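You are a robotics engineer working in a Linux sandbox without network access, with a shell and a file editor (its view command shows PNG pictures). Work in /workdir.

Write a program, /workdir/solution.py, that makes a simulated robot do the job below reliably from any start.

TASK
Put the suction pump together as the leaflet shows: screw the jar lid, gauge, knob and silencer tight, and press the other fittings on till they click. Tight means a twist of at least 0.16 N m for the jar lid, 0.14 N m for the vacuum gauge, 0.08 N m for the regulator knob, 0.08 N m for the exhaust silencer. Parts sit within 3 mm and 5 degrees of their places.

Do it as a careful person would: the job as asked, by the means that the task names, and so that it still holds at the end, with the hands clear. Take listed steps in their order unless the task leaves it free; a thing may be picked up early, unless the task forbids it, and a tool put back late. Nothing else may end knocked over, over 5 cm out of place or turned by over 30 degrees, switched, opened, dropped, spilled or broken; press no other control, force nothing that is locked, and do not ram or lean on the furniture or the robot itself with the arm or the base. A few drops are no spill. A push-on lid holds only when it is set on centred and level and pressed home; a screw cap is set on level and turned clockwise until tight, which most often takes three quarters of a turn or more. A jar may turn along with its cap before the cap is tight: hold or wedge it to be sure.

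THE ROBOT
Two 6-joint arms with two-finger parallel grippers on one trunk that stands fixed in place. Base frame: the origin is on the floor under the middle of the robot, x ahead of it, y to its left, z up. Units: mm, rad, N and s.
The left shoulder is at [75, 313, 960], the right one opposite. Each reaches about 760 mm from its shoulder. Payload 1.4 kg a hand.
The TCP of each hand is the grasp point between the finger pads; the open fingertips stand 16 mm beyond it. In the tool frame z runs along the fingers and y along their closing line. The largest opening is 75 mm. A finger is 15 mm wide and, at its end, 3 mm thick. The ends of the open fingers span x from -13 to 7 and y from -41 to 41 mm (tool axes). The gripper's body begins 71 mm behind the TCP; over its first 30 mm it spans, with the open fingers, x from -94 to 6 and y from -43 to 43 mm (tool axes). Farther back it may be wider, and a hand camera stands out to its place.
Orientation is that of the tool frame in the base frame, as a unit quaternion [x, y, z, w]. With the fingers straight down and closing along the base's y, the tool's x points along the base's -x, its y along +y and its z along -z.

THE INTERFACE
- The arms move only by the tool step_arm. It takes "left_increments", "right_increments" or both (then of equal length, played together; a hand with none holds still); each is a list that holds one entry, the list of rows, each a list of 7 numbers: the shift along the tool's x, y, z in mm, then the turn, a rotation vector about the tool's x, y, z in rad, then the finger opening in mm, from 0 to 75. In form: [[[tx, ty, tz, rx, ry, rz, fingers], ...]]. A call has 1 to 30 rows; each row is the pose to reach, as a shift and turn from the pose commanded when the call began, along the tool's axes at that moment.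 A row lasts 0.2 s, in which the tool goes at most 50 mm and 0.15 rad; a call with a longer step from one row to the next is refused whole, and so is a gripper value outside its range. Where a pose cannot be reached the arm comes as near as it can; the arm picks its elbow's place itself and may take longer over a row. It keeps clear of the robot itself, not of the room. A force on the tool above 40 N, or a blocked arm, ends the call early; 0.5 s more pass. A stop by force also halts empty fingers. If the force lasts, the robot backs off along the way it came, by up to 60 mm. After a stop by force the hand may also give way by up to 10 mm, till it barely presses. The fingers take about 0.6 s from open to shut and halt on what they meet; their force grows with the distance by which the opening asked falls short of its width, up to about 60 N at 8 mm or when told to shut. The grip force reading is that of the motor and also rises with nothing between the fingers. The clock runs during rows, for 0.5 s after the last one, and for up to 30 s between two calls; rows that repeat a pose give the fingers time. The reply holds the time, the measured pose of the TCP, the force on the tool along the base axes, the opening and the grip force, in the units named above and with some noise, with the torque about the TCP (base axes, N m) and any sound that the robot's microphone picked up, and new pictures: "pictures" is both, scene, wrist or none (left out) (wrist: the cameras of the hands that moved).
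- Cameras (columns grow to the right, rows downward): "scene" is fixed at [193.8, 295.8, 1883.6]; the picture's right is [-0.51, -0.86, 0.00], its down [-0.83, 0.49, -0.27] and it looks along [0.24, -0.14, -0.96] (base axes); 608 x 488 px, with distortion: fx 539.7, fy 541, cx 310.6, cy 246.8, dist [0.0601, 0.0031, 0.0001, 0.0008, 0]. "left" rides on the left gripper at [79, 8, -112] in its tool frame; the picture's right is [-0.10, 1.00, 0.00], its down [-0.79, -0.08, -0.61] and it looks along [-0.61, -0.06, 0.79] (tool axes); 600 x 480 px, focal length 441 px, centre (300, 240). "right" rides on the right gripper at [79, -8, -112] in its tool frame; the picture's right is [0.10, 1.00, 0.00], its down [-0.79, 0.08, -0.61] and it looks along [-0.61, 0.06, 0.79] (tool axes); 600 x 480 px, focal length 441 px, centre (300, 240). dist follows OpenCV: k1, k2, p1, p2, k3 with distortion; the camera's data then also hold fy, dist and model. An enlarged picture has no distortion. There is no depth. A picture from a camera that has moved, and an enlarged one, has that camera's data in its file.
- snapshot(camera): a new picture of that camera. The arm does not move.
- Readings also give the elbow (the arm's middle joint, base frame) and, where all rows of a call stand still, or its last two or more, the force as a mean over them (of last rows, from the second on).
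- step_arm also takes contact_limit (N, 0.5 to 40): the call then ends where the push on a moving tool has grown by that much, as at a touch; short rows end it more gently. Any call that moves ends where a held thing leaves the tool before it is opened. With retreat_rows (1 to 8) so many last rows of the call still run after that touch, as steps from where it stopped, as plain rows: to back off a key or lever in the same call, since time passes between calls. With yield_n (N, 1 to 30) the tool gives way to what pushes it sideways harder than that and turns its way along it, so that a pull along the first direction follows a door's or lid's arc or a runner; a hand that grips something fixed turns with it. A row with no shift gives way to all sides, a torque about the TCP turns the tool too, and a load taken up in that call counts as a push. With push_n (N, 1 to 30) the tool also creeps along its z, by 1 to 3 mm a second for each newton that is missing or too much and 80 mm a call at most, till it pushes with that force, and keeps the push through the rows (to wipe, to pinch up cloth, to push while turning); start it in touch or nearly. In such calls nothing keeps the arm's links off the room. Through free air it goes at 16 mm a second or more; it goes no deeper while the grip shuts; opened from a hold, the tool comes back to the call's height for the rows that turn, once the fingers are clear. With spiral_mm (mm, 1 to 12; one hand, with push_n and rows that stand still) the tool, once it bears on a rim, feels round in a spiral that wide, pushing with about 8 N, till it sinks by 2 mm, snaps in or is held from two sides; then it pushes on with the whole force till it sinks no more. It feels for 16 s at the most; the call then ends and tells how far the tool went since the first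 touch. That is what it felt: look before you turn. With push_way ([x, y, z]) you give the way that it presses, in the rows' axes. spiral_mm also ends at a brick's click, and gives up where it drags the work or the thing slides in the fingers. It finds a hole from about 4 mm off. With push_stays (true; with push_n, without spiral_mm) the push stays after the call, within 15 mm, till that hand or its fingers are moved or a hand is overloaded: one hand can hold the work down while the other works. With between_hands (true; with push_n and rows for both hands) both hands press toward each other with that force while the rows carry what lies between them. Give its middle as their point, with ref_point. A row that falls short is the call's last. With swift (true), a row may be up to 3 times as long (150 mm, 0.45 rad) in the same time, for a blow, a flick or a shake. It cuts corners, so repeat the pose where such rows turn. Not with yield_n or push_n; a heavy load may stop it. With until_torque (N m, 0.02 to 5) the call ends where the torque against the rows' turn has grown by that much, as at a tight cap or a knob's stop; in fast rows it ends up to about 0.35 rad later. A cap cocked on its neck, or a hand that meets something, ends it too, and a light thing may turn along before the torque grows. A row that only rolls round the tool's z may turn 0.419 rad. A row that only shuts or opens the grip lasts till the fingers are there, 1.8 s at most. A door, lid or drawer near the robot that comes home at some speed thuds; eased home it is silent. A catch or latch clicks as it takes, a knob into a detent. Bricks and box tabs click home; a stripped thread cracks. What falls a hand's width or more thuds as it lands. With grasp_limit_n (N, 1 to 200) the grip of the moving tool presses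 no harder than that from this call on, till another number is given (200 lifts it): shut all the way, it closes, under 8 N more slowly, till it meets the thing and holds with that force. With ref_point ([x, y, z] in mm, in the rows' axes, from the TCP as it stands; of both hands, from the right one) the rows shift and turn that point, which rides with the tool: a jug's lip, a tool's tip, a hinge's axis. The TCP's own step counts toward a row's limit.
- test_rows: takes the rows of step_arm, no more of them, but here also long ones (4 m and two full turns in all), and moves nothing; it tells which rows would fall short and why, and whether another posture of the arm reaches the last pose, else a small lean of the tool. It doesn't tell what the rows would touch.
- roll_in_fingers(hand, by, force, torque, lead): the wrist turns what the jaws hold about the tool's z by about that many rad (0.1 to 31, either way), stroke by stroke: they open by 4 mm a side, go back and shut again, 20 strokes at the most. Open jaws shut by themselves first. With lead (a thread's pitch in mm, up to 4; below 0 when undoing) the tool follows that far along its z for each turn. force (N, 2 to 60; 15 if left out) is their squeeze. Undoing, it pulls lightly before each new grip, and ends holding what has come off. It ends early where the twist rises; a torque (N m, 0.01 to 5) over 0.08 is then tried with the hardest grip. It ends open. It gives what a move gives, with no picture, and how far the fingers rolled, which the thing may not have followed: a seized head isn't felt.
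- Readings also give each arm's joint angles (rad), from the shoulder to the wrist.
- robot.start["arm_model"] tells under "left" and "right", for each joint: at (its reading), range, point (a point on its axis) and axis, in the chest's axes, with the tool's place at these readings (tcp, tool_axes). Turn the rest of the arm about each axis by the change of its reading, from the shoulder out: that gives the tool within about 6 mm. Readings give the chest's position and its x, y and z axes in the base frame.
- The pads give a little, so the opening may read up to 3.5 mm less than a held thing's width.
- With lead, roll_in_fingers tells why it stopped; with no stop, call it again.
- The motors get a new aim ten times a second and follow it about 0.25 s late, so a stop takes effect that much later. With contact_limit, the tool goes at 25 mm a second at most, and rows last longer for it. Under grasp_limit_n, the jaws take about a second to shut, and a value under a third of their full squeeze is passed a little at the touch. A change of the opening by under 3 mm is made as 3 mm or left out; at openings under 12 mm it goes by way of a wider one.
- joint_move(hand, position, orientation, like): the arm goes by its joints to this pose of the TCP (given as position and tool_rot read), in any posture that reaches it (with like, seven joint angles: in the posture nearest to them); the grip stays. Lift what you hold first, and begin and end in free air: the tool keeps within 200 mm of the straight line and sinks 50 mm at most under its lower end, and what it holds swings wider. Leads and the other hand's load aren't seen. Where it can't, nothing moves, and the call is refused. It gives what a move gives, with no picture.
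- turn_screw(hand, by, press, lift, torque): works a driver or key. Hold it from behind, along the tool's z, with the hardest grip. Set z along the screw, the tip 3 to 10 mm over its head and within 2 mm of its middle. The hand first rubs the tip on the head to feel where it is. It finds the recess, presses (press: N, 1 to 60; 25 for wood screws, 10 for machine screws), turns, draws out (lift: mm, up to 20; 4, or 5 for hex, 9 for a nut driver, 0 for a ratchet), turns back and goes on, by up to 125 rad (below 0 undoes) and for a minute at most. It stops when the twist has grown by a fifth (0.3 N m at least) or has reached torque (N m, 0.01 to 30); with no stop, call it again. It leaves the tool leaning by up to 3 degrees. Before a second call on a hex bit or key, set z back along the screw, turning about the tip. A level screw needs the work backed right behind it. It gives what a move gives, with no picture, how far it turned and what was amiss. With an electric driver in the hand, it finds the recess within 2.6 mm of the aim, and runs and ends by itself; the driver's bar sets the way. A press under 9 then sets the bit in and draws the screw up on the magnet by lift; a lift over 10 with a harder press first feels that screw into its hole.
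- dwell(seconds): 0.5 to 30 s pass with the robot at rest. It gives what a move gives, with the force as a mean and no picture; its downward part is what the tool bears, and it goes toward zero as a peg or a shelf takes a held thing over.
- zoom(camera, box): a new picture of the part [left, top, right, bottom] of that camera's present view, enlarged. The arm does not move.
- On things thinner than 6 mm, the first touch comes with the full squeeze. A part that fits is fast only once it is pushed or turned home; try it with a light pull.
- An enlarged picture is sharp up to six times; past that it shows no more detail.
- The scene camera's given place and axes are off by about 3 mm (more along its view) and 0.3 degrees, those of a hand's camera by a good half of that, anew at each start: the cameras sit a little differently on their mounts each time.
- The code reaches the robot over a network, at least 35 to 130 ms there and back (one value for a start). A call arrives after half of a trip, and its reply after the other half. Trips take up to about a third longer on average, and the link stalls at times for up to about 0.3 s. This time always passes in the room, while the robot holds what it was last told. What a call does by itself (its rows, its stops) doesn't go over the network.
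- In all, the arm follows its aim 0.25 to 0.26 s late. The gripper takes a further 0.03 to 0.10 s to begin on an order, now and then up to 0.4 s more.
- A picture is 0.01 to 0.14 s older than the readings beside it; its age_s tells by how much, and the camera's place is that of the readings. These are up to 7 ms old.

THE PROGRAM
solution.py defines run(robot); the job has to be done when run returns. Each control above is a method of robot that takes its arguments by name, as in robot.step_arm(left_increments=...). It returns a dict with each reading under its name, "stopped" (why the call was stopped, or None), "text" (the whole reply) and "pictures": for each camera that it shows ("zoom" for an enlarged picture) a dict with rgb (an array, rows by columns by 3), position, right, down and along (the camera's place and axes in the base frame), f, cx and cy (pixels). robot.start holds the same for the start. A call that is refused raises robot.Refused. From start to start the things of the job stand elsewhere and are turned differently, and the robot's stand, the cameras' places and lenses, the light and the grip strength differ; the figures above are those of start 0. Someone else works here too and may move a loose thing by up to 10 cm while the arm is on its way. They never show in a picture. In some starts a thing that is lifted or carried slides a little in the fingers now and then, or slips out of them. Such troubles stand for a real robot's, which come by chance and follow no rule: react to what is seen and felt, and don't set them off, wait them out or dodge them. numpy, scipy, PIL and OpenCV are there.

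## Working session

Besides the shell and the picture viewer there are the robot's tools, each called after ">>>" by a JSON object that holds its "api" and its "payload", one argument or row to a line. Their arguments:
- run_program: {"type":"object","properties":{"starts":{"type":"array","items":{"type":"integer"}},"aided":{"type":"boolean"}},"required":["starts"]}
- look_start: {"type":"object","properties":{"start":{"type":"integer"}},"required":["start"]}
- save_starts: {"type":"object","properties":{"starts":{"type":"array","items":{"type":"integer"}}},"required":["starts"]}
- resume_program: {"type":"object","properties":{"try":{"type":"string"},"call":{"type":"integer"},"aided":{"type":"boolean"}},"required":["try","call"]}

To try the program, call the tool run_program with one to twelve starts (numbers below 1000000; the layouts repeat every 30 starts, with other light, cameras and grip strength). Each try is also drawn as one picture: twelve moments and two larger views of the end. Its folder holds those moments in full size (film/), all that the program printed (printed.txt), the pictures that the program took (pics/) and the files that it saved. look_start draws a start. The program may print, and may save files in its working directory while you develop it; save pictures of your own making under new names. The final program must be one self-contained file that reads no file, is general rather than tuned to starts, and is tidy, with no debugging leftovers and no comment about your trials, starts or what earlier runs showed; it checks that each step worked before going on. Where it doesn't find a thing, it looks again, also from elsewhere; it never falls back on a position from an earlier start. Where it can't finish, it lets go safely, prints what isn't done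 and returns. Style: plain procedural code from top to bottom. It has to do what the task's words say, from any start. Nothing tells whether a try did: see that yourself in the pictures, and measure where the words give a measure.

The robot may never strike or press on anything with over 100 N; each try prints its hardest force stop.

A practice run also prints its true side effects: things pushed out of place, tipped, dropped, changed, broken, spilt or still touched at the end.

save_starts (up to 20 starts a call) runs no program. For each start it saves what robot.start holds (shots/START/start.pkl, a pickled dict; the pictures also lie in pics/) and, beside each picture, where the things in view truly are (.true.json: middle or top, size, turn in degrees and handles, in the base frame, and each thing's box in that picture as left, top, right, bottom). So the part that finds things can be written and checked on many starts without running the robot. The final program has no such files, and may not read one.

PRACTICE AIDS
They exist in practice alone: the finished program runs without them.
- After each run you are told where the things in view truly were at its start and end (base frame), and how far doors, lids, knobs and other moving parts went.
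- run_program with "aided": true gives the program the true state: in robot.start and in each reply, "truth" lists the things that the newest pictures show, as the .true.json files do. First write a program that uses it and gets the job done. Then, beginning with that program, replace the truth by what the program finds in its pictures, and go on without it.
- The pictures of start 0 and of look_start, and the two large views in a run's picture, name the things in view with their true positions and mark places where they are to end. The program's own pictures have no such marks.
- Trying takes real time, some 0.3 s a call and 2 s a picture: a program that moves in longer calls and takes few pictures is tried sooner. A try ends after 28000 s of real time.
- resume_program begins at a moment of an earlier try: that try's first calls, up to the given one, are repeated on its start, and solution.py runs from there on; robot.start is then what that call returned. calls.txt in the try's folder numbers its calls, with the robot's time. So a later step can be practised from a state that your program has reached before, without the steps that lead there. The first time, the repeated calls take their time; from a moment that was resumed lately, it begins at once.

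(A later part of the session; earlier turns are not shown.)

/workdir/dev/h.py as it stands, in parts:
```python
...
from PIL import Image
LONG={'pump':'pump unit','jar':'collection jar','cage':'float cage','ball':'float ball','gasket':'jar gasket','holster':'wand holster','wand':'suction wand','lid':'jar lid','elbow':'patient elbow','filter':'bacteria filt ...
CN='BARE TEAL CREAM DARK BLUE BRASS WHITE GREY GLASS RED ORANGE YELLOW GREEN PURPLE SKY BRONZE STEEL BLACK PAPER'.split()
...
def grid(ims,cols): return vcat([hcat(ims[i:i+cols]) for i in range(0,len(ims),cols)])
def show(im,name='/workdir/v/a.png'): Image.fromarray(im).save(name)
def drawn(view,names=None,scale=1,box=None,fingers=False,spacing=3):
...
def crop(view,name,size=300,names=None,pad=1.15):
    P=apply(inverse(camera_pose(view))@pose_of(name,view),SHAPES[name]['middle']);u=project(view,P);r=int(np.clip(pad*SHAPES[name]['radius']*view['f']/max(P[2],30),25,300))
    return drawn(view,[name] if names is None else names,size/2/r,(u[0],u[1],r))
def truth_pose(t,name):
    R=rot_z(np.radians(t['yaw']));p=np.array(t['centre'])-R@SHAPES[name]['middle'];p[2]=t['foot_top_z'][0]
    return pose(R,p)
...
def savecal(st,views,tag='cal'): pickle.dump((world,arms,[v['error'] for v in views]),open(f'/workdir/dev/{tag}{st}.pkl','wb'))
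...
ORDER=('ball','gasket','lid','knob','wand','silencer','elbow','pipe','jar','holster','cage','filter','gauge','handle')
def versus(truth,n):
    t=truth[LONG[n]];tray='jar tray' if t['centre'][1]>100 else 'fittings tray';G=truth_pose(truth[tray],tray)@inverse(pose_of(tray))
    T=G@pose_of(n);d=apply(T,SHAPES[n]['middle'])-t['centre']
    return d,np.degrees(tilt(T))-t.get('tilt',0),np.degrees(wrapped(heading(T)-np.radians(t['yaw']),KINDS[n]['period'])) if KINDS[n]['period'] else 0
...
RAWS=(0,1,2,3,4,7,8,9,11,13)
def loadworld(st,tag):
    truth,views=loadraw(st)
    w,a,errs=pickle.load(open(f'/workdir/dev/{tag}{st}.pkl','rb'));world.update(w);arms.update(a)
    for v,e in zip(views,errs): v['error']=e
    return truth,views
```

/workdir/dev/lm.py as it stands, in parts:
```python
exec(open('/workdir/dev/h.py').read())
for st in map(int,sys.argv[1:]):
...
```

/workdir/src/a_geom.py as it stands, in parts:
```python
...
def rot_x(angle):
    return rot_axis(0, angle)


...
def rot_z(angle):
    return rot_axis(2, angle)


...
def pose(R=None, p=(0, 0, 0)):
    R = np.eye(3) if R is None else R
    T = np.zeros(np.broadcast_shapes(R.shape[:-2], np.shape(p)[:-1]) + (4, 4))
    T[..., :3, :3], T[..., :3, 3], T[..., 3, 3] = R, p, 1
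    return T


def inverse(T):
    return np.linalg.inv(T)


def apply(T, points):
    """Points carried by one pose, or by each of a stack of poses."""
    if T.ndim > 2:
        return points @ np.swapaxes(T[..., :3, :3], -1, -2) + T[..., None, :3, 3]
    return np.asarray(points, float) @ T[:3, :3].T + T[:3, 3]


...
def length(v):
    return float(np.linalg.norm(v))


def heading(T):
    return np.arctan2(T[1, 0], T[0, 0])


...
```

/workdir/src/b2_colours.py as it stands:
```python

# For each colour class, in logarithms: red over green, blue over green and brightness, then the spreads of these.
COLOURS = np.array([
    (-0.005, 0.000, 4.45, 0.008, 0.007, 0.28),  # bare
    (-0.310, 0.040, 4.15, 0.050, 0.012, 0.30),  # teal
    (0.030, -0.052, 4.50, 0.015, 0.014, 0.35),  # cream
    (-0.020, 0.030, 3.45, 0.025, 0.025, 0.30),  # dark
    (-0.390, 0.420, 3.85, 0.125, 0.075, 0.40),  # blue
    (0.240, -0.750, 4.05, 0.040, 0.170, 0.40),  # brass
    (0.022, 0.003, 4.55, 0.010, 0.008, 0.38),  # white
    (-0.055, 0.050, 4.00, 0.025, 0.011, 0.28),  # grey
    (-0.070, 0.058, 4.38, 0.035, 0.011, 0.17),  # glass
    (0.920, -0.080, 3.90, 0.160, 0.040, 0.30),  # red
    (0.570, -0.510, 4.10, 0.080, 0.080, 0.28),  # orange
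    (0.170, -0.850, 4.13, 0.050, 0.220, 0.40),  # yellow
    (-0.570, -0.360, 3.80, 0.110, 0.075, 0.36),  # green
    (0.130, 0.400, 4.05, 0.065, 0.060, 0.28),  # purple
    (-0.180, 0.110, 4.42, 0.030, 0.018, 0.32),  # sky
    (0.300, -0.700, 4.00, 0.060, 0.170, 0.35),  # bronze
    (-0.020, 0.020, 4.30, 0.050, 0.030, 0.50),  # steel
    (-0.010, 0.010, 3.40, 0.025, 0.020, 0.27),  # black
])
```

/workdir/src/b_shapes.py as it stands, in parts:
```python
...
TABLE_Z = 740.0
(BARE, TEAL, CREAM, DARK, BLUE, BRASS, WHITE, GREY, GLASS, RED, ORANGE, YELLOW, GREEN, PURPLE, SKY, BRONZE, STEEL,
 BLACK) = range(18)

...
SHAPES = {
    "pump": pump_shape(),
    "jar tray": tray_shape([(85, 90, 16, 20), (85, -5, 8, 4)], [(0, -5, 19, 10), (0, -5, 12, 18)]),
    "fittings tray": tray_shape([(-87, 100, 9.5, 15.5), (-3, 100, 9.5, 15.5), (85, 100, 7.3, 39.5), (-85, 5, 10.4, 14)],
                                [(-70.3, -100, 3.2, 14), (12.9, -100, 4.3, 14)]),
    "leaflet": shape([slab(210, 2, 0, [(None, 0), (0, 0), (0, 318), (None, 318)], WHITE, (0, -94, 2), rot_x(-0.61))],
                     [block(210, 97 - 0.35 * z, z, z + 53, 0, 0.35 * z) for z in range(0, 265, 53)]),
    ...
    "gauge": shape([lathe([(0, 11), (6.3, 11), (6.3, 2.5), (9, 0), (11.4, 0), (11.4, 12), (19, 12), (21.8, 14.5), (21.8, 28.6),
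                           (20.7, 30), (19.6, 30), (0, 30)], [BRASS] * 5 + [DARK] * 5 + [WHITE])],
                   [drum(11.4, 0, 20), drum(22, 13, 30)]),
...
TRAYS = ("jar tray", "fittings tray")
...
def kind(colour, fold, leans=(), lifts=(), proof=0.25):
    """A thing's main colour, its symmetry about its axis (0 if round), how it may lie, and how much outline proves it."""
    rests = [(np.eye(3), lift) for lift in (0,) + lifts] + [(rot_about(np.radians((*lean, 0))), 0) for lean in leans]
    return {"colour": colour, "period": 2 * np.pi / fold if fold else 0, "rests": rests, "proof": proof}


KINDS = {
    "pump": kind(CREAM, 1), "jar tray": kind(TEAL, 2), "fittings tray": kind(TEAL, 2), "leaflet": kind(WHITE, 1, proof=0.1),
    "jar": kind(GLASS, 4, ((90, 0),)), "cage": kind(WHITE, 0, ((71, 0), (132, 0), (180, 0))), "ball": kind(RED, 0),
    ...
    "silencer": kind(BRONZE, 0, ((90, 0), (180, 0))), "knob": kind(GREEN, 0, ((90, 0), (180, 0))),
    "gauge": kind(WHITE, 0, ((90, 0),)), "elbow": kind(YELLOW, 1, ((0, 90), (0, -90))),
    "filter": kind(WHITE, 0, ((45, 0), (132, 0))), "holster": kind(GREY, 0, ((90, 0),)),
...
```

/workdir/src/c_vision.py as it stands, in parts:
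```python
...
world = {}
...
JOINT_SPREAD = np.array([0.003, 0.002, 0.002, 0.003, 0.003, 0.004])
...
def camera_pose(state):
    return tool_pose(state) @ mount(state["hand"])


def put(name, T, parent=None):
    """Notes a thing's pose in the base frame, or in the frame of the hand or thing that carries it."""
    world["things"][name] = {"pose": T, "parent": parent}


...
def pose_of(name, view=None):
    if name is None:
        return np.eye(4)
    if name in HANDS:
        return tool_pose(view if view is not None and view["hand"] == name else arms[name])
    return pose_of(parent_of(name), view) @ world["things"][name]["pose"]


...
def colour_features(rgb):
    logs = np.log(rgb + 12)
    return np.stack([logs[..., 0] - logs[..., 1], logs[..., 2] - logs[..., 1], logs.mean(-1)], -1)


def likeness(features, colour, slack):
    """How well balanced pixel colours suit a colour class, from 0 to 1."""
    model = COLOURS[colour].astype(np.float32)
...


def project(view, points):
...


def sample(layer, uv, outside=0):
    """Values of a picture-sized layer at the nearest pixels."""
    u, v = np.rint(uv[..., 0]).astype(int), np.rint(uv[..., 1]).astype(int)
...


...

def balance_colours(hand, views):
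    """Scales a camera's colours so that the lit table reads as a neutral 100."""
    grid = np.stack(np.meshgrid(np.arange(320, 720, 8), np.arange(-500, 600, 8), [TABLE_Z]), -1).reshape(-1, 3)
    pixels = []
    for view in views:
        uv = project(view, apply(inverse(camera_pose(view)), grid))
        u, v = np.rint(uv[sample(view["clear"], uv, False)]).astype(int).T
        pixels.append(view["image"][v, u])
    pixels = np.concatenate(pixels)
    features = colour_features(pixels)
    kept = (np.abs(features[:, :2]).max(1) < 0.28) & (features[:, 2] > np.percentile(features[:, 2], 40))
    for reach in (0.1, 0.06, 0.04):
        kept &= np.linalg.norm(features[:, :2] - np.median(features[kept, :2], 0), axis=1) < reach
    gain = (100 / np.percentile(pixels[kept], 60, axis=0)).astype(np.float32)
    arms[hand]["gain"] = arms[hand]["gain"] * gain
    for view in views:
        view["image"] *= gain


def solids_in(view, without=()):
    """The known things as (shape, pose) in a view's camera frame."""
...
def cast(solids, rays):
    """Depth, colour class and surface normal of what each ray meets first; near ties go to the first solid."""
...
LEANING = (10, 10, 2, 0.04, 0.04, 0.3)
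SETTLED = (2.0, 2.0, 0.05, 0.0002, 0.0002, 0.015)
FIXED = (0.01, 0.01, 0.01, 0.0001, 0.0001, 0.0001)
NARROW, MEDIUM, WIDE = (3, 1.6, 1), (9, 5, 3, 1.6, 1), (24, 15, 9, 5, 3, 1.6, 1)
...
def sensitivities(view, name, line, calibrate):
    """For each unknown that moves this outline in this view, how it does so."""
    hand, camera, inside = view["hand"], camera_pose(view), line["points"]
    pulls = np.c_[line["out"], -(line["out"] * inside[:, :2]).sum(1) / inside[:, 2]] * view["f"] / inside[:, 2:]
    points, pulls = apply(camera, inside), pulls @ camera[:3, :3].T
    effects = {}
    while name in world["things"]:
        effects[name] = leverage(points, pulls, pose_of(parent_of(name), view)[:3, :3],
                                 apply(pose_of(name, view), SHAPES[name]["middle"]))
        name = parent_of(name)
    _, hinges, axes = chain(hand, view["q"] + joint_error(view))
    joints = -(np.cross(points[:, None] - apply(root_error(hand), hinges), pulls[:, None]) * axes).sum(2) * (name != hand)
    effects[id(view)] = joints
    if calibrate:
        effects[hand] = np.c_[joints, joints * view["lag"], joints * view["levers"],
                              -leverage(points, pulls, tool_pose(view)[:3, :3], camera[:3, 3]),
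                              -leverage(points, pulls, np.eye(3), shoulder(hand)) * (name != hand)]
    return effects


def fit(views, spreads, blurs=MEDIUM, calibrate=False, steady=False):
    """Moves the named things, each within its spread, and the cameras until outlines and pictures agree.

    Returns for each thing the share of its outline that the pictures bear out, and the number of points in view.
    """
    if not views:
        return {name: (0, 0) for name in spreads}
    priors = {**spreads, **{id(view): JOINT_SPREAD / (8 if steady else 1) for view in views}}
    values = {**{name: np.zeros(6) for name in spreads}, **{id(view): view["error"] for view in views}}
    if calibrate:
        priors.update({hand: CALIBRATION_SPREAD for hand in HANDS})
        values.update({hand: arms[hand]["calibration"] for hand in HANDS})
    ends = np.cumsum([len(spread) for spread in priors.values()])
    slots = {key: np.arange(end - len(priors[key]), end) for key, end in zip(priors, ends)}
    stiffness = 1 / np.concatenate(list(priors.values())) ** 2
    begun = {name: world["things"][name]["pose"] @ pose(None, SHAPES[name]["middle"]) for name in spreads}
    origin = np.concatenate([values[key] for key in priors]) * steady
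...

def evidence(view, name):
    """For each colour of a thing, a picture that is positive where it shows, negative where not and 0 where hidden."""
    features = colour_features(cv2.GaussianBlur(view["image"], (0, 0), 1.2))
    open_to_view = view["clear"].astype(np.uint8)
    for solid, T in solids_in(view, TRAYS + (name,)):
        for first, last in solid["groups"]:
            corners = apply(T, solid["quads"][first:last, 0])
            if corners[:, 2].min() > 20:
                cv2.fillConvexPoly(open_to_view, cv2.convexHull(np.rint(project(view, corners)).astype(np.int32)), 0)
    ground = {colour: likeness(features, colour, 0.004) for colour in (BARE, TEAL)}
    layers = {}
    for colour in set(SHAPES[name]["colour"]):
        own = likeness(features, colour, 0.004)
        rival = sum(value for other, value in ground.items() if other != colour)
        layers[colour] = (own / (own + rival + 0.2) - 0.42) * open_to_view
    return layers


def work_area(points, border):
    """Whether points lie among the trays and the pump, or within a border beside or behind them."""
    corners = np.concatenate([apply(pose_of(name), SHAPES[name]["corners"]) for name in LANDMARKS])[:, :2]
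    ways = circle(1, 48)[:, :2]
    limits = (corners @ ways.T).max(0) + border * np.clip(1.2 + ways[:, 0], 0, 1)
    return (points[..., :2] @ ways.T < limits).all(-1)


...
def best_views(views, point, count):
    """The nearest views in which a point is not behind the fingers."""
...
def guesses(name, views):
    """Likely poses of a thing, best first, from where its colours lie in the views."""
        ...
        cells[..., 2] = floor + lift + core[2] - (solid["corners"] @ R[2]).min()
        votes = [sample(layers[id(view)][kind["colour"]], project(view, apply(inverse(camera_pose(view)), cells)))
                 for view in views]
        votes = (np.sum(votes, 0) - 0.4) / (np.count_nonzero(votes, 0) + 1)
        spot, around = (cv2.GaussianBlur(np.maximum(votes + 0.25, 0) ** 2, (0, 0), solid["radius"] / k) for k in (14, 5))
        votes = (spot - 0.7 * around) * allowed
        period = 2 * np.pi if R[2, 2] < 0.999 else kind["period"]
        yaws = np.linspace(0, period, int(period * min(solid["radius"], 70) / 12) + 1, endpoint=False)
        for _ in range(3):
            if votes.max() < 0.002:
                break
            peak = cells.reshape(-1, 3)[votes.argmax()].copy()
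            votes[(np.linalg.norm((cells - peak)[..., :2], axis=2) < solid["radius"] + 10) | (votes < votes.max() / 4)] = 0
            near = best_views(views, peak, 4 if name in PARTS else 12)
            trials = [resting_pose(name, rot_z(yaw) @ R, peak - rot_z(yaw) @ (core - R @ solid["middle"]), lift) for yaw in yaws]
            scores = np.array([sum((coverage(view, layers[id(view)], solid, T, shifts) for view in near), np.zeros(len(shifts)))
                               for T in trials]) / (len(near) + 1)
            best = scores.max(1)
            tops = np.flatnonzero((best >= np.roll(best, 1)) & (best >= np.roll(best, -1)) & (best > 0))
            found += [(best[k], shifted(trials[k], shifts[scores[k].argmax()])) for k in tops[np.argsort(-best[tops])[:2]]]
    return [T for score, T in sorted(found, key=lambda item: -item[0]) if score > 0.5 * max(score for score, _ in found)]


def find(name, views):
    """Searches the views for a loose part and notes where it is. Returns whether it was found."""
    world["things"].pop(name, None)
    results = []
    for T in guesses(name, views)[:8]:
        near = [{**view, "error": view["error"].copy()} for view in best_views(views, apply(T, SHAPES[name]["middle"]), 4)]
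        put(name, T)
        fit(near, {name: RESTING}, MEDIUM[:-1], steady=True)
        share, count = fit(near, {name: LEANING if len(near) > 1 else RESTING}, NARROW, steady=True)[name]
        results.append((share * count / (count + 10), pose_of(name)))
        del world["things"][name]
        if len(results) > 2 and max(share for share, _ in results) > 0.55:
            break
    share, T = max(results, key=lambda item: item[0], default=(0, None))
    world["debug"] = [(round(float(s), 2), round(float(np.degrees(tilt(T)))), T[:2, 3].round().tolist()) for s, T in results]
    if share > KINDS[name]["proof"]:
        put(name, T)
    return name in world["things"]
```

View /workdir/v/a.png

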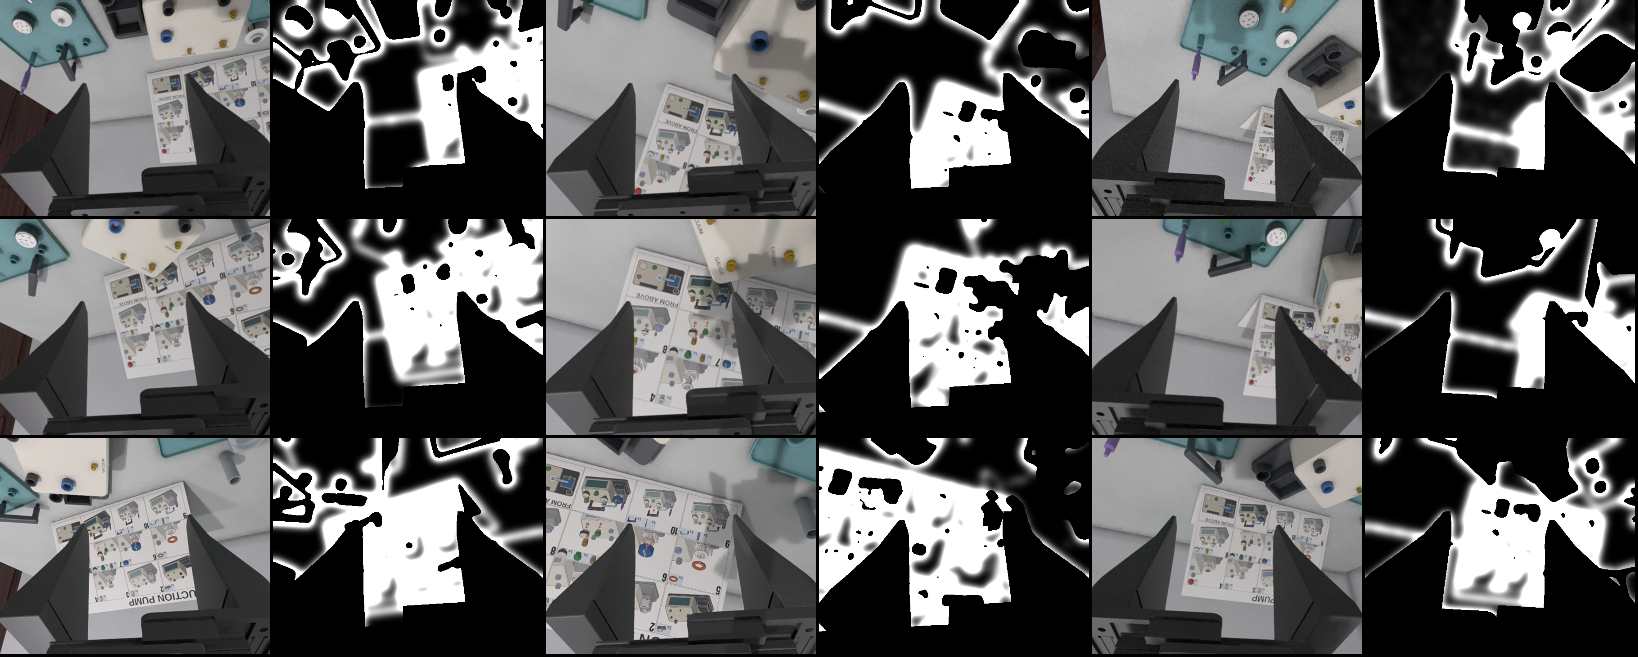

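```bash
cd /workdir && python - <<'EOF'
s=open('src/c_vision.py').read()
s=s.replace("""    ground = {colour: likeness(features, colour, 0.004) for colour in (BARE, TEAL)}
""","""    if name == "leaflet":
        printed = np.abs(features[..., 2] - cv2.GaussianBlur(features[..., 2], (0, 0), 2)) > 0.017
        printed = cv2.GaussianBlur((printed & (features[..., 0] > -0.1) & (features[..., 2] > 3.9)).astype(np.float32), (0, 0), 7)
        return {WHITE: (np.minimum(2 * printed, 1) - 0.5) * open_to_view}
    ground = {colour: likeness(features, colour, 0.004) for colour in (BARE, TEAL)}
""")
open('src/c_vision.py','w').write(s)
EOF
cat > dev/lf.py <<'EOF'
exec(open('/workdir/dev/h.py').read())
ims=[]
for st in RAWS:
    truth,views=loadworld(st,'lm');t0=time.time()
    G=guesses('leaflet',views);o=[]
    for T in G[:3][::-1]:
        put('leaflet',T);near=[{**v,'error':v['error'].copy()} for v in views]
        s=fit(near,{'leaflet':(30,30,.05,.0002,.0002,.2)},(40,)+WIDE,steady=True)['leaflet'];U=pose_of('leaflet')
        o.append((*T[:2,3].round().astype(int).tolist(),round(np.degrees(heading(T))),'>',*U[:2,3].round().astype(int).tolist(),round(np.degrees(heading(U))),round(float(s[0]),2)))
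    t=truth.get(LONG['leaflet'],{})
    print(st,round(time.time()-t0),t.get('centre'),t.get('yaw'),o[::-1]);ims.append(drawn(views[7],['leaflet'],0.55,spacing=1))
show(grid(ims,5))
EOF
rm -f v/a.png; python dev/lf.py
```

```text
0 2 [817.0, 299.0, 873.0] -89.0 [(879, 273, -117, '>', 854, 291, -97, 0.29), (792, 351, -19, '>', 813, 331, -20, 0.14), (707, 275, 68, '>', 724, 309, 68, 0.19)]
1 2 [860.0, 19.0, 873.0] -102.0 [(854, 56, -107, '>', 864, 28, -102, 0.58), (985, 141, -49, '>', 983, 53, -66, 0.26), (1002, 141, -19, '>', 1012, 152, -17, 0.24)]
2 2 [741.0, 43.0, 873.0] -93.0 [(786, 39, -78, '>', 778, 45, -75, 0.22), (786, 40, -58, '>', 803, 60, -57, 0.2), (818, -15, -126, '>', 803, -2, -122, 0.14)]
3 2 [811.0, 78.0, 873.0] -93.0 [(831, 76, -107, '>', 818, 79, -92, 0.57), (849, 23, -58, '>', 873, 70, -45, 0.17), (842, -73, -78, '>', 812, -81, -93, 0.27)]
4 2 None None [(861, 55, -68, '>', 885, 13, -56, 0.23), (816, 7, -68, '>', 850, -21, -70, 0.21), (779, -13, -88, '>', 789, -33, -85, 0.62)]
7 3 [747.0, 3.0, 873.0] -99.0 [(805, 29, -78, '>', 753, 5, -99, 0.56), (757, 25, -97, '>', 754, 12, -99, 0.48), (785, -91, -146, '>', 843, -53, -140, 0.16)]
8 2 [689.0, 234.0, 873.0] -88.0 [(743, 100, -29, '>', 750, 166, -18, 0.12), (725, 263, -126, '>', 736, 278, -124, 0.15), (785, 151, -29, '>', 786, 190, -18, 0.16)]
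9 1 [864.0, 17.0, 873.0] -87.0 [(834, -5, -97, '>', 852, 17, -87, 0.61), (699, -5, 88, '>', 677, 17, 90, 0.35)]
11 2 [754.0, 208.0, 873.0] -84.0 [(740, 201, -88, '>', 752, 207, -84, 0.63), (814, 255, -126, '>', 831, 262, -115, 0.23), (714, 289, -78, '>', 763, 231, -78, 0.25)]
13 2 [695.0, 32.0, 873.0] -89.0 [(805, 13, -97, '>', 704, 28, -89, 0.57), (805, 13, -78, '>', 756, 42, -69, 0.21), (697, 10, -88, '>', 704, 28, -89, 0.57)]
```

View /workdir/v/a.png

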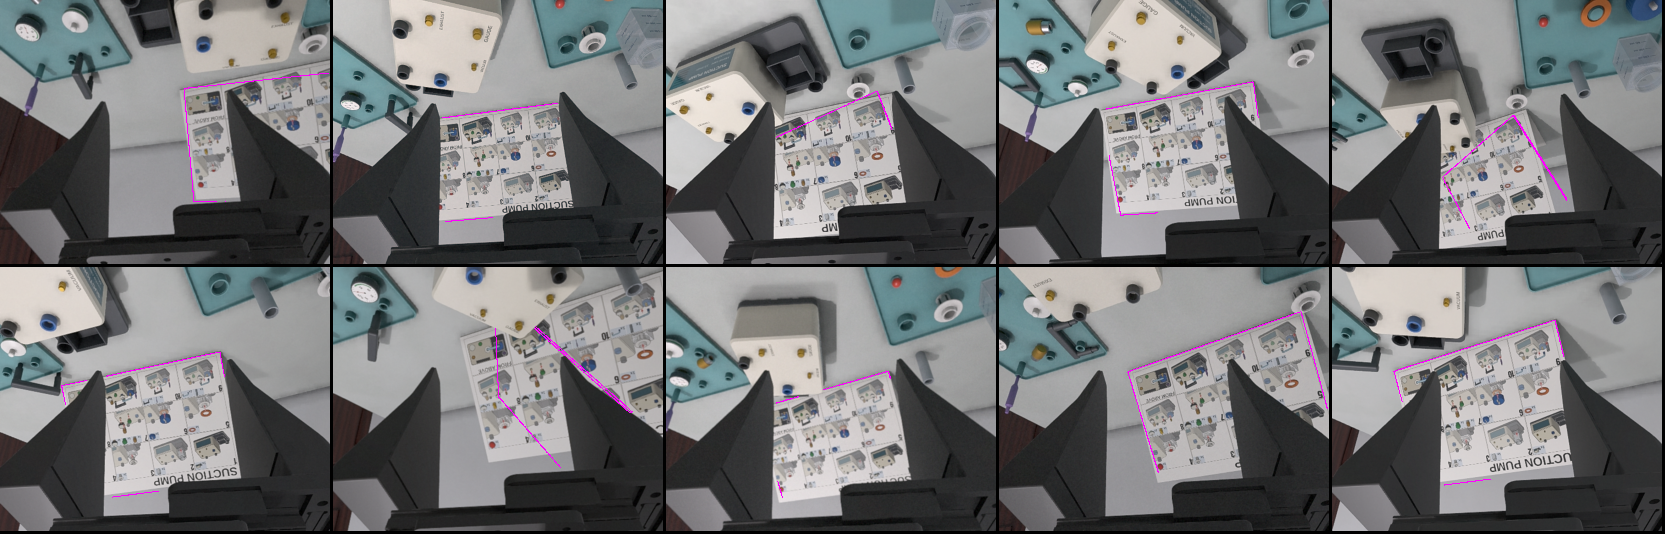

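```bash
cd /workdir && python - <<'EOF'
s=open('src/c_vision.py').read()
a=s.index('    if name == "leaflet":');b=s.index('    ground = {colour')
s=s[:a]+s[b:]
s=s.replace('''def evidence(view, name):
    """For each colour of a thing, a picture that is positive where it shows, negative where not and 0 where hidden."""
    features = colour_features(cv2.GaussianBlur(view["image"], (0, 0), 1.2))
    open_to_view = view["clear"].astype(np.uint8)
    for solid, T in solids_in(view, TRAYS + (name,)):
        for first, last in solid["groups"]:
            corners = apply(T, solid["quads"][first:last, 0])
            if corners[:, 2].min() > 20:
                cv2.fillConvexPoly(open_to_view, cv2.convexHull(np.rint(project(view, corners)).astype(np.int32)), 0)
''','''def unclaimed(view, without):
    """The pixels that neither the fingers nor known things cover."""
    mask = view["clear"].astype(np.uint8)
    for solid, T in solids_in(view, without):
        for first, last in solid["groups"]:
            corners = apply(T, solid["quads"][first:last, 0])
            if corners[:, 2].min() > 20:
                cv2.fillConvexPoly(mask, cv2.convexHull(np.rint(project(view, corners)).astype(np.int32)), 0)
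    return mask


def evidence(view, name):
    """For each colour of a thing, a picture that is positive where it shows, negative where not and 0 where hidden."""
    features = colour_features(cv2.GaussianBlur(view["image"], (0, 0), 1.2))
    open_to_view = unclaimed(view, TRAYS + (name,))
''')
open('src/c_vision.py','w').write(s)
s=open('src/b_shapes.py').read()
s=s.replace(''' "leaflet": kind(WHITE, 1, proof=0.1),''','')
open('src/b_shapes.py','w').write(s)
EOF
cat >> src/e_survey.py <<'EOF'


def find_leaflet(views):
    """Notes where the leaflet stands facing the robot, going by the fine detail of its print."""
    face = np.stack(np.meshgrid(np.linspace(-203, 203, 22), [0], np.linspace(8, 300, 9)), -1)[0]
    face = apply(pose(rot_x(-0.61), (0, -94, TABLE_Z)), face)
    xs, ys = np.arange(300, 1300, 10), np.arange(-600, 800, 10)
    cells, votes = np.stack(np.meshgrid(xs, ys, face[0, :, 2], indexing="ij"), -1), []
    for view in views:
        shade = np.log(view["image"].mean(2) + 12)
        printed = (np.abs(shade - cv2.GaussianBlur(shade, (0, 0), 2)) > 0.025) & (shade > 3.9)
        layer = np.minimum(2 * cv2.GaussianBlur(printed.astype(np.float32), (0, 0), 6), 1) - 0.5
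        votes.append(sample(layer * unclaimed(view, ()), project(view, apply(inverse(camera_pose(view)), cells))))
    votes = (np.sum(votes, 0) - 0.2) / (np.count_nonzero(votes, 0) + 1)
    trials = []
    for yaw in np.radians(np.arange(-120, -59, 3)):
        steps = np.rint(face @ rot_z(yaw).T / 10).astype(int)
        scores = sum(np.roll(votes[..., k], -step[:2], (0, 1)) for column in steps for k, step in enumerate(column))
        i, j = np.unravel_index(scores.argmax(), scores.shape)
        trials.append((scores.max(), pose(rot_z(yaw), (xs[i], ys[j], TABLE_Z))))
    score, T = max(trials, key=lambda trial: trial[0])
    if score > 0:
        put("leaflet", T)
        fit(copies(views), {"leaflet": STANDING}, WIDE, steady=True)
EOF
python - <<'EOF'
s=open('/workdir/src/c_vision.py').read()
s=s.replace('SETTLED = (2.0','STANDING = (30, 30, 0.05, 0.0002, 0.0002, 0.1)\nSETTLED = (2.0')
s=s.replace('''def balance_colours(''','''def copies(views):
    """The views again, for a fit that is to leave their cameras' places as they are."""
    return [{**view, "error": view["error"].copy()} for view in views]


def balance_colours(''')
s=s.replace('''[{**view, "error": view["error"].copy()} for view in best_views(views, apply(T, SHAPES[name]["middle"]), 4)]''','''copies(best_views(views, apply(T, SHAPES[name]["middle"]), 4))''')
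open('/workdir/src/c_vision.py','w').write(s)
EOF
cat > dev/find2.py <<'EOF'
exec(open('/workdir/dev/h.py').read())
for st in map(int,sys.argv[1:]):
    truth,views=loadworld(st,'lm');t0=time.time()
    find_leaflet(views);t=truth.get(LONG['leaflet'],{})
    print(st,'leaflet',round(time.time()-t0),(pose_of('leaflet')[:2,3].round(),round(np.degrees(heading(pose_of('leaflet'))))) if 'leaflet' in world['things'] else None,t.get('centre'),t.get('yaw'))
    o=[]
    for n in ORDER:
        ok=find(n,views)
        if ok:
            d,dt,dy=versus(truth,n);best=max(world['debug']);rest=[x[0] for x in world['debug'] if length(np.subtract(x[2],best[2]))>25 or abs(x[1]-best[1])>20];o.append('%s %.2f/%.2f'%(n[:4],best[0],max(rest,default=0)))
        if not ok or length(d)>4.5 or abs(dt)>4 or abs(dy)>6: print('  !',st,n,(d,round(dt),round(dy)) if ok else '',truth[LONG[n]]['centre'],truth[LONG[n]].get('tilt'),world['debug'][:4])
    print('  ',round(time.time()-t0),*o)
    savecal(st,views,'sv')
EOF
(python dev/find2.py 0 1 2 3 4 > /tmp/a.txt & python dev/find2.py 7 8 9 11 13 > /tmp/b.txt; wait); cat /tmp/a.txt /tmp/b.txt
```

```text
0 leaflet 1 (array([828., 294.]), -89) [817.0, 299.0, 873.0] -89.0
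  ! 0 cage (array([ 1.27, -1.86, -4.11]), 1, 0) [619.0, 381.0, 764.0] 0 [(0.28, 67, [664.0, 361.0]), (0.29, 136, [620.0, 366.0]), (0.32, 134, [621.0, 389.0]), (0.22, 177, [660.0, 367.0])]
   27 ball 0.64/0.00 gask 0.52/0.00 lid 0.64/0.28 knob 0.58/0.28 wand 0.71/0.00 sile 0.45/0.28 elbo 0.48/0.22 pipe 0.49/0.00 jar 0.42/0.22 hols 0.66/0.33 cage 0.62/0.32 filt 0.40/0.28 gaug 0.32/0.00 hand 0.56/0.26
1 leaflet 1 (array([864.,  28.]), -102) [860.0, 19.0, 873.0] -102.0
  ! 1 gasket (array([ 1.19, -3.15, -5.75]), 0, 0) [498.0, 350.0, 756.0] 0 [(0.5, 0, [501.0, 350.0]), (0.54, 0, [501.0, 350.0]), (0.5, 0, [501.0, 350.0])]
  ! 1 cage  [581.0, 309.0, 768.0] 0 [(0.16, 65, [448.0, -241.0]), (0.12, 172, [463.0, -256.0]), (0.13, 171, [463.0, -256.0]), (0.13, 75, [447.0, -274.0])]
  ! 1 gauge  [554.0, -253.0, 759.0] 0 [(0.13, 93, [805.0, -153.0]), (0.21, 3, [557.0, -252.0]), (0.08, 4, [586.0, 304.0])]
   28 ball 0.65/0.00 gask 0.54/0.00 lid 0.66/0.26 knob 0.58/0.31 wand 0.61/0.00 sile 0.45/0.24 elbo 0.62/0.21 pipe 0.54/0.00 jar 0.53/0.35 hols 0.71/0.37 filt 0.45/0.23 hand 0.56/0.14
2 leaflet 1 (array([733.,  40.]), -93) [741.0, 43.0, 873.0] -93.0
  ! 2 filter  [509.0, -324.0, 763.0] 45 [(0.18, 131, [688.0, -170.0]), (0.17, 45, [705.0, -142.0]), (0.09, 1, [676.0, -162.0])]
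   28 ball 0.71/0.00 gask 0.51/0.00 lid 0.55/0.23 knob 0.50/0.32 wand 0.45/0.00 sile 0.42/0.24 elbo 0.67/0.26 pipe 0.53/0.00 jar 0.47/0.14 hols 0.63/0.00 cage 0.72/0.36 gaug 0.25/0.08 hand 0.48/0.27
3 leaflet 1 (array([817.,  79.]), -92) [811.0, 78.0, 873.0] -93.0
   29 ball 0.69/0.00 gask 0.52/0.00 lid 0.63/0.28 knob 0.52/0.31 wand 0.68/0.00 sile 0.48/0.22 elbo 0.55/0.25 pipe 0.60/0.00 jar 0.53/0.23 hols 0.68/0.33 cage 0.65/0.33 filt 0.41/0.25 gaug 0.30/0.09 hand 0.48/0.16
4 leaflet 1 (array([789., -33.]), -85) None None
  ! 4 pipe (array([ 2.52,  1.67, -4.2 ]), 3, 0) [355.0, -230.0, 752.0] 97 [(0.56, 100, [353.0, -209.0])]
  ! 4 holster (array([ 3.38, -2.44, -4.02]), 0, 0) [595.0, 296.0, 786.0] 0 [(0.27, 94, [523.0, -303.0]), (0.27, 91, [527.0, -312.0]), (0.27, 92, [553.0, -387.0]), (0.28, 89, [552.0, -383.0])]
  ! 4 handle (array([ 2.07,  1.6 , -5.77]), -4, -1) [577.0, -336.0, 766.0] 100 [(0.23, 179, [385.0, 630.0]), (0.24, 179, [383.0, 630.0]), (0.24, 10, [414.0, 629.0]), (0.41, 96, [593.0, -324.0])]
   40 ball 0.58/0.00 gask 0.55/0.00 lid 0.63/0.25 knob 0.49/0.27 wand 0.54/0.00 sile 0.54/0.23 elbo 0.60/0.00 pipe 0.56/0.00 jar 0.48/0.22 hols 0.59/0.28 cage 0.67/0.32 filt 0.37/0.21 gaug 0.27/0.14 hand 0.41/0.24
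7 leaflet 1 (array([753.,  13.]), -99) [747.0, 3.0, 873.0] -99.0
  ! 7 gauge  [441.0, -311.0, 759.0] 0 [(0.09, 87, [690.0, -167.0]), (0.1, 91, [637.0, -153.0])]
   30 ball 0.61/0.00 gask 0.47/0.00 lid 0.55/0.27 knob 0.57/0.32 wand 0.66/0.00 sile 0.44/0.23 elbo 0.53/0.20 pipe 0.51/0.00 jar 0.52/0.22 hols 0.48/0.29 cage 0.71/0.34 filt 0.37/0.22 hand 0.51/0.46
8 leaflet 1 (array([694., 236.]), -87) [689.0, 234.0, 873.0] -88.0
  ! 8 cage  [445.0, 405.0, 768.0] 0 [(0.18, 135, [699.0, 20.0]), (0.14, 70, [704.0, 68.0]), (0.19, 126, [705.0, 11.0]), (0.17, 3, [704.0, 35.0])]
  ! 8 gauge (array([-0.03,  1.32, -0.93]), 5, 0) [412.0, -62.0, 759.0] 0 [(0.07, 10, [454.0, 403.0]), (0.1, 89, [674.0, 54.0]), (0.25, 5, [419.0, -61.0])]
   27 ball 0.64/0.00 gask 0.50/0.00 lid 0.64/0.33 knob 0.50/0.27 wand 0.49/0.00 sile 0.41/0.26 elbo 0.58/0.26 pipe 0.45/0.00 jar 0.47/0.19 hols 0.66/0.33 filt 0.39/0.27 gaug 0.25/0.10 hand 0.56/0.09
9 leaflet 1 (array([852.,  17.]), -87) [864.0, 17.0, 873.0] -87.0
  ! 9 ball (array([ 2.73, -2.71, -3.27]), 0, 0) [500.0, 272.0, 753.0] 0 [(0.61, 0, [494.0, 272.0])]
   26 ball 0.61/0.00 gask 0.48/0.00 lid 0.62/0.20 knob 0.46/0.26 wand 0.57/0.00 sile 0.47/0.00 elbo 0.52/0.00 pipe 0.57/0.00 jar 0.40/0.20 hols 0.67/0.00 cage 0.57/0.22 filt 0.39/0.27 gaug 0.26/0.12 hand 0.55/0.00
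11 leaflet 1 (array([751., 207.]), -84) [754.0, 208.0, 873.0] -84.0
  ! 11 knob (array([-0.99,  0.27, -2.81]), 9, 0) [311.0, -100.0, 758.0] 0 [(0.51, 9, [306.0, -99.0]), (0.3, 173, [308.0, -101.0]), (0.31, 172, [308.0, -101.0]), (0.22, 93, [300.0, -111.0])]
   28 ball 0.69/0.00 gask 0.51/0.00 lid 0.63/0.23 knob 0.51/0.31 wand 0.63/0.00 sile 0.37/0.14 elbo 0.55/0.23 pipe 0.52/0.00 jar 0.54/0.13 hols 0.62/0.26 cage 0.73/0.36 filt 0.39/0.32 gaug 0.27/0.00 hand 0.50/0.00
13 leaflet 1 (array([703.,  29.]), -89) [695.0, 32.0, 873.0] -89.0
   35 ball 0.65/0.00 gask 0.56/0.00 lid 0.60/0.29 knob 0.63/0.29 wand 0.55/0.00 sile 0.38/0.17 elbo 0.46/0.21 pipe 0.56/0.00 jar 0.49/0.10 hols 0.59/0.28 cage 0.60/0.31 filt 0.39/0.27 gaug 0.37/0.00 hand 0.50/0.19
```

```bash
cd /workdir && cat > /tmp/t.py <<'EOF'
exec(open('/workdir/dev/h.py').read())
ims=[]
for st,n in ((1,'cage'),(8,'cage'),(7,'gauge'),(1,'gauge'),(2,'gauge'),(0,'filter'),(4,'filter')):
    truth,views=loadworld(st,'sv');t=truth[LONG[n]];tray='jar tray' if t['centre'][1]>100 else 'fittings tray';G=pose_of(tray)@inverse(truth_pose(truth[tray],tray))
    put(n,G@truth_pose(t,n));near=copies(best_views(views,pose_of(n)[:3,3],3));fit(near,{n:RESTING},steady=True)
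    o=[]
    for v in near:
        ims.append(crop(v,n,210))
        T=inverse(camera_pose(v))@pose_of(n);m=apply(T,SHAPES[n]['middle']);sp=np.linspace(-1,1,25)*SHAPES[n]['radius']/m[2];rays=np.stack(np.meshgrid(sp,sp,[0]),-1).reshape(-1,3)+m/m[2]
        d,c,nn=cast([(SHAPES[n],T)],rays);uv=project(v,rays[c==WHITE]);uv=uv[sample(v['clear'],uv,False)].round().astype(int);F=colour_features(cv2.GaussianBlur(v['image'],(0,0),1.2))[uv[:,1],uv[:,0]]
        o.append((np.median(F,0)*[1000,1000,100]).round())
    print(st,n,*o)
show(grid(ims,7))
EOF
rm -f v/a.png; python /tmp/t.py
```

```text
1 cage [ 20.   3. 440.] [ 18.   1. 430.] [ 20.   5. 470.]
8 cage [ 22.  13. 481.] [ 14.  13. 442.] [ 22.   8. 478.]
7 gauge [ 14.   4. 427.] [ 23.  10. 462.] [ 27.  11. 493.]
1 gauge [ 32.  11. 498.] [ 28.  13. 491.] [ 32.  10. 505.]
2 gauge [ 29.   3. 475.] [ 18.   4. 508.] [ 26.   5. 497.]
0 filter [ 27.  11. 484.] [ 23.   9. 460.] [ 26.  11. 496.]
4 filter [ 29.  11. 487.] [ 29.  12. 498.] [ 28.  12. 489.]
```

View /workdir/v/a.png

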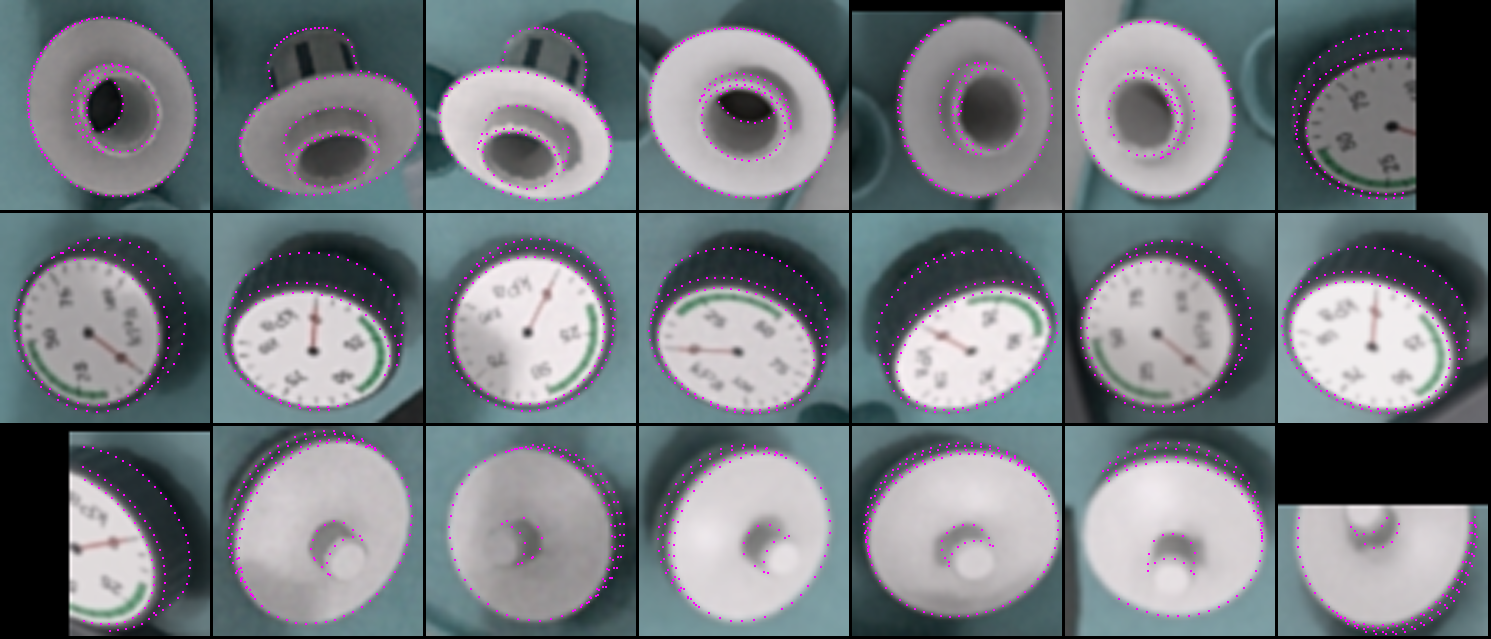

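```bash
cd /workdir && python - <<'EOF'
s=open('src/c_vision.py').read()
s=s.replace('''    return (points[..., :2] @ ways.T < limits).all(-1)
''','''    inside = (points[..., :2] @ ways.T < limits).all(-1)
    if "leaflet" in world["things"]:
        local = apply(inverse(pose_of("leaflet")), points)
        inside &= (np.abs(local[..., 0]) > 215) | (local[..., 1] < -100)
    return inside
''')
s=s.replace('''        for _ in range(3):
            if votes.max() < 0.002:''','''        for _ in range(5 if kind["colour"] == WHITE else 3):
            if votes.max() < 0.002:''')
s=s.replace("(votes < votes.max() / 4)","(votes < votes.max() / 8)")
s=s.replace('''    return [T for score, T in sorted(found, key=lambda item: -item[0]) if score > 0.5 * max(score for score, _ in found)]''','''    return [T for score, T in sorted(found, key=lambda item: -item[0]) if score > 0.25 * max(score for score, _ in found)]''')
s=s.replace('guesses(name, views)[:8]','guesses(name, views)[:12]')
s=s.replace('effects[id(view)] = joints','effects[id(view["error"])] = joints')
s=s.replace('**{id(view): JOINT_SPREAD','**{id(view["error"]): JOINT_SPREAD').replace('**{id(view): view["error"] for','**{id(view["error"]): view["error"] for')
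open('src/c_vision.py','w').write(s)
s=open('src/b_shapes.py').read()
s=s.replace(" BLACK) = range(18)"," BLACK, CASE) = range(19)")
s=s.replace("[BRASS] * 5 + [DARK] * 5 + [WHITE]","[BRASS] * 5 + [CASE] * 5 + [WHITE]")
s=s.replace('''WHITE, (0, -94, 2), rot_x(-0.61))],''','''WHITE, (0, -94, 2), rot_x(-0.61))],''')
s=s.replace('"gauge": kind(WHITE, 0, ((90, 0),))','"gauge": kind(WHITE, 0, ((90, 0),), proof=0.2)')
open('src/b_shapes.py','w').write(s)
s=open('src/b2_colours.py').read()
s=s.replace("# black\n","# black\n    (-0.120, 0.025, 3.65, 0.080, 0.022, 0.35),  # case\n")
s=s.replace("(0.022, 0.003, 4.55, 0.010, 0.008, 0.38)","(0.023, 0.006, 4.65, 0.010, 0.008, 0.38)")
open('src/b2_colours.py','w').write(s)
EOF
sed -i "s/    print(st,'leaflet'.*/    print(st,end='')/; s/length(d)>4.5/length(d)>7/" dev/find2.py
(python dev/find2.py 0 1 2 3 4 > /tmp/a.txt & python dev/find2.py 7 8 9 11 13 > /tmp/b.txt; wait); cat /tmp/a.txt /tmp/b.txt | sed 's/ball.*pipe/pipe/'
```

```text
0   50 pipe 0.49/0.00 jar 0.42/0.26 hols 0.66/0.33 cage 0.61/0.31 filt 0.40/0.25 gaug 0.48/0.00 hand 0.56/0.26
1  ! 1 cage  [581.0, 309.0, 768.0] 0 [(0.17, 65, [449.0, -240.0]), (0.2, 5, [796.0, -168.0]), (0.13, 173, [464.0, -256.0]), (0.13, 172, [464.0, -256.0])]
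  ! 1 gauge (array([-1.23, -0.42, -0.42]), 4, 0) [554.0, -253.0, 759.0] 0 [(0.44, 4, [556.0, -252.0]), (0.21, 8, [586.0, 316.0]), (0.19, 93, [806.0, -153.0]), (0.08, 92, [726.0, -137.0])]
   32 pipe 0.54/0.00 jar 0.53/0.35 hols 0.71/0.37 filt 0.45/0.24 gaug 0.44/0.21 hand 0.55/0.14
2   47 pipe 0.53/0.26 jar 0.47/0.14 hols 0.63/0.24 cage 0.70/0.34 filt 0.43/0.35 gaug 0.40/0.16 hand 0.49/0.27
3   39 pipe 0.60/0.00 jar 0.53/0.23 hols 0.68/0.33 cage 0.64/0.32 filt 0.40/0.28 gaug 0.47/0.00 hand 0.48/0.20
4   39 pipe 0.56/0.26 jar 0.48/0.27 hols 0.59/0.28 cage 0.66/0.32 filt 0.37/0.25 gaug 0.45/0.18 hand 0.43/0.24
7  ! 7 handle (array([-173.26,  245.38,  -26.46]), 85, -43) [545.0, -185.0, 775.0] 3 [(0.51, 3, [550.0, -184.0]), (0.44, 172, [334.0, 102.0]), (0.45, 172, [335.0, 102.0]), (0.46, 172, [346.0, 100.0])]
   49 pipe 0.51/0.00 jar 0.52/0.22 hols 0.48/0.29 cage 0.70/0.34 filt 0.38/0.22 gaug 0.49/0.17 hand 0.61/0.51
8  ! 8 gauge (array([-0.1 ,  1.44, -1.18]), 5, 0) [412.0, -62.0, 759.0] 0 [(0.48, 5, [419.0, -60.0]), (0.13, 88, [679.0, 53.0]), (0.21, 90, [444.0, -48.0]), (0.07, 3, [680.0, 36.0])]
   31 pipe 0.45/0.00 jar 0.47/0.25 hols 0.66/0.33 cage 0.59/0.30 filt 0.39/0.27 gaug 0.48/0.21 hand 0.56/0.09
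9   48 pipe 0.57/0.00 jar 0.40/0.28 hols 0.67/0.31 cage 0.56/0.26 filt 0.39/0.30 gaug 0.46/0.00 hand 0.55/0.00
11  ! 11 knob (array([-0.99,  0.27, -2.81]), 9, 0) [311.0, -100.0, 758.0] 0 [(0.51, 9, [306.0, -99.0]), (0.3, 173, [308.0, -101.0]), (0.31, 172, [308.0, -101.0]), (0.22, 93, [300.0, -111.0])]
   42 pipe 0.52/0.00 jar 0.54/0.17 hols 0.62/0.27 cage 0.72/0.38 filt 0.39/0.30 gaug 0.47/0.00 hand 0.50/0.20
13   37 pipe 0.56/0.00 jar 0.49/0.10 hols 0.59/0.28 cage 0.60/0.31 filt 0.39/0.27 gaug 0.53/0.00 hand 0.50/0.19
```

```bash
cd /workdir && cat > /tmp/t.py <<'EOF'
exec(open('/workdir/dev/h.py').read())
truth,views=loadworld(1,'sv')
for n in ('filter','gauge','handle'): del world['things'][n]
ims=[]
for v in best_views(views,np.array([584,311,780.]),6):
    L=evidence(v,'cage')[WHITE];ims+=[drawn(v,[],0.45),cv2.resize(((L+.42)*255).astype(np.uint8),None,fx=.45,fy=.45)[...,None].repeat(3,2)]
show(grid(ims,6));print([T[:3,3].round() for T in guesses('cage',views)])
EOF
rm -f v/a.png; python /tmp/t.py
```

```text
[array([ 448., -240.,  755.]), array([ 817., -177.,  740.]), array([ 470., -257.,  792.]), array([ 470., -257.,  792.]), array([ 444., -273.,  755.]), array([ 797., -176.,  783.]), array([ 821., -197.,  783.]), array([ 791., -177.,  751.]), array([ 837., -154.,  751.]), array([ 817., -177.,  788.]), array([ 817., -177.,  788.]), array([ 453., -280.,  787.]), array([ 450., -243.,  787.]), array([ 795., -171.,  783.]), array([ 465., -260.,  744.]), array([ 777., -169.,  740.]), array([ 757., -169.,  783.]), array([ 774., -140.,  751.]), array([ 729., -158.,  751.]), array([ 760., -164.,  788.]), array([ 760., -164.,  788.]), array([583., 309., 744.])]
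```

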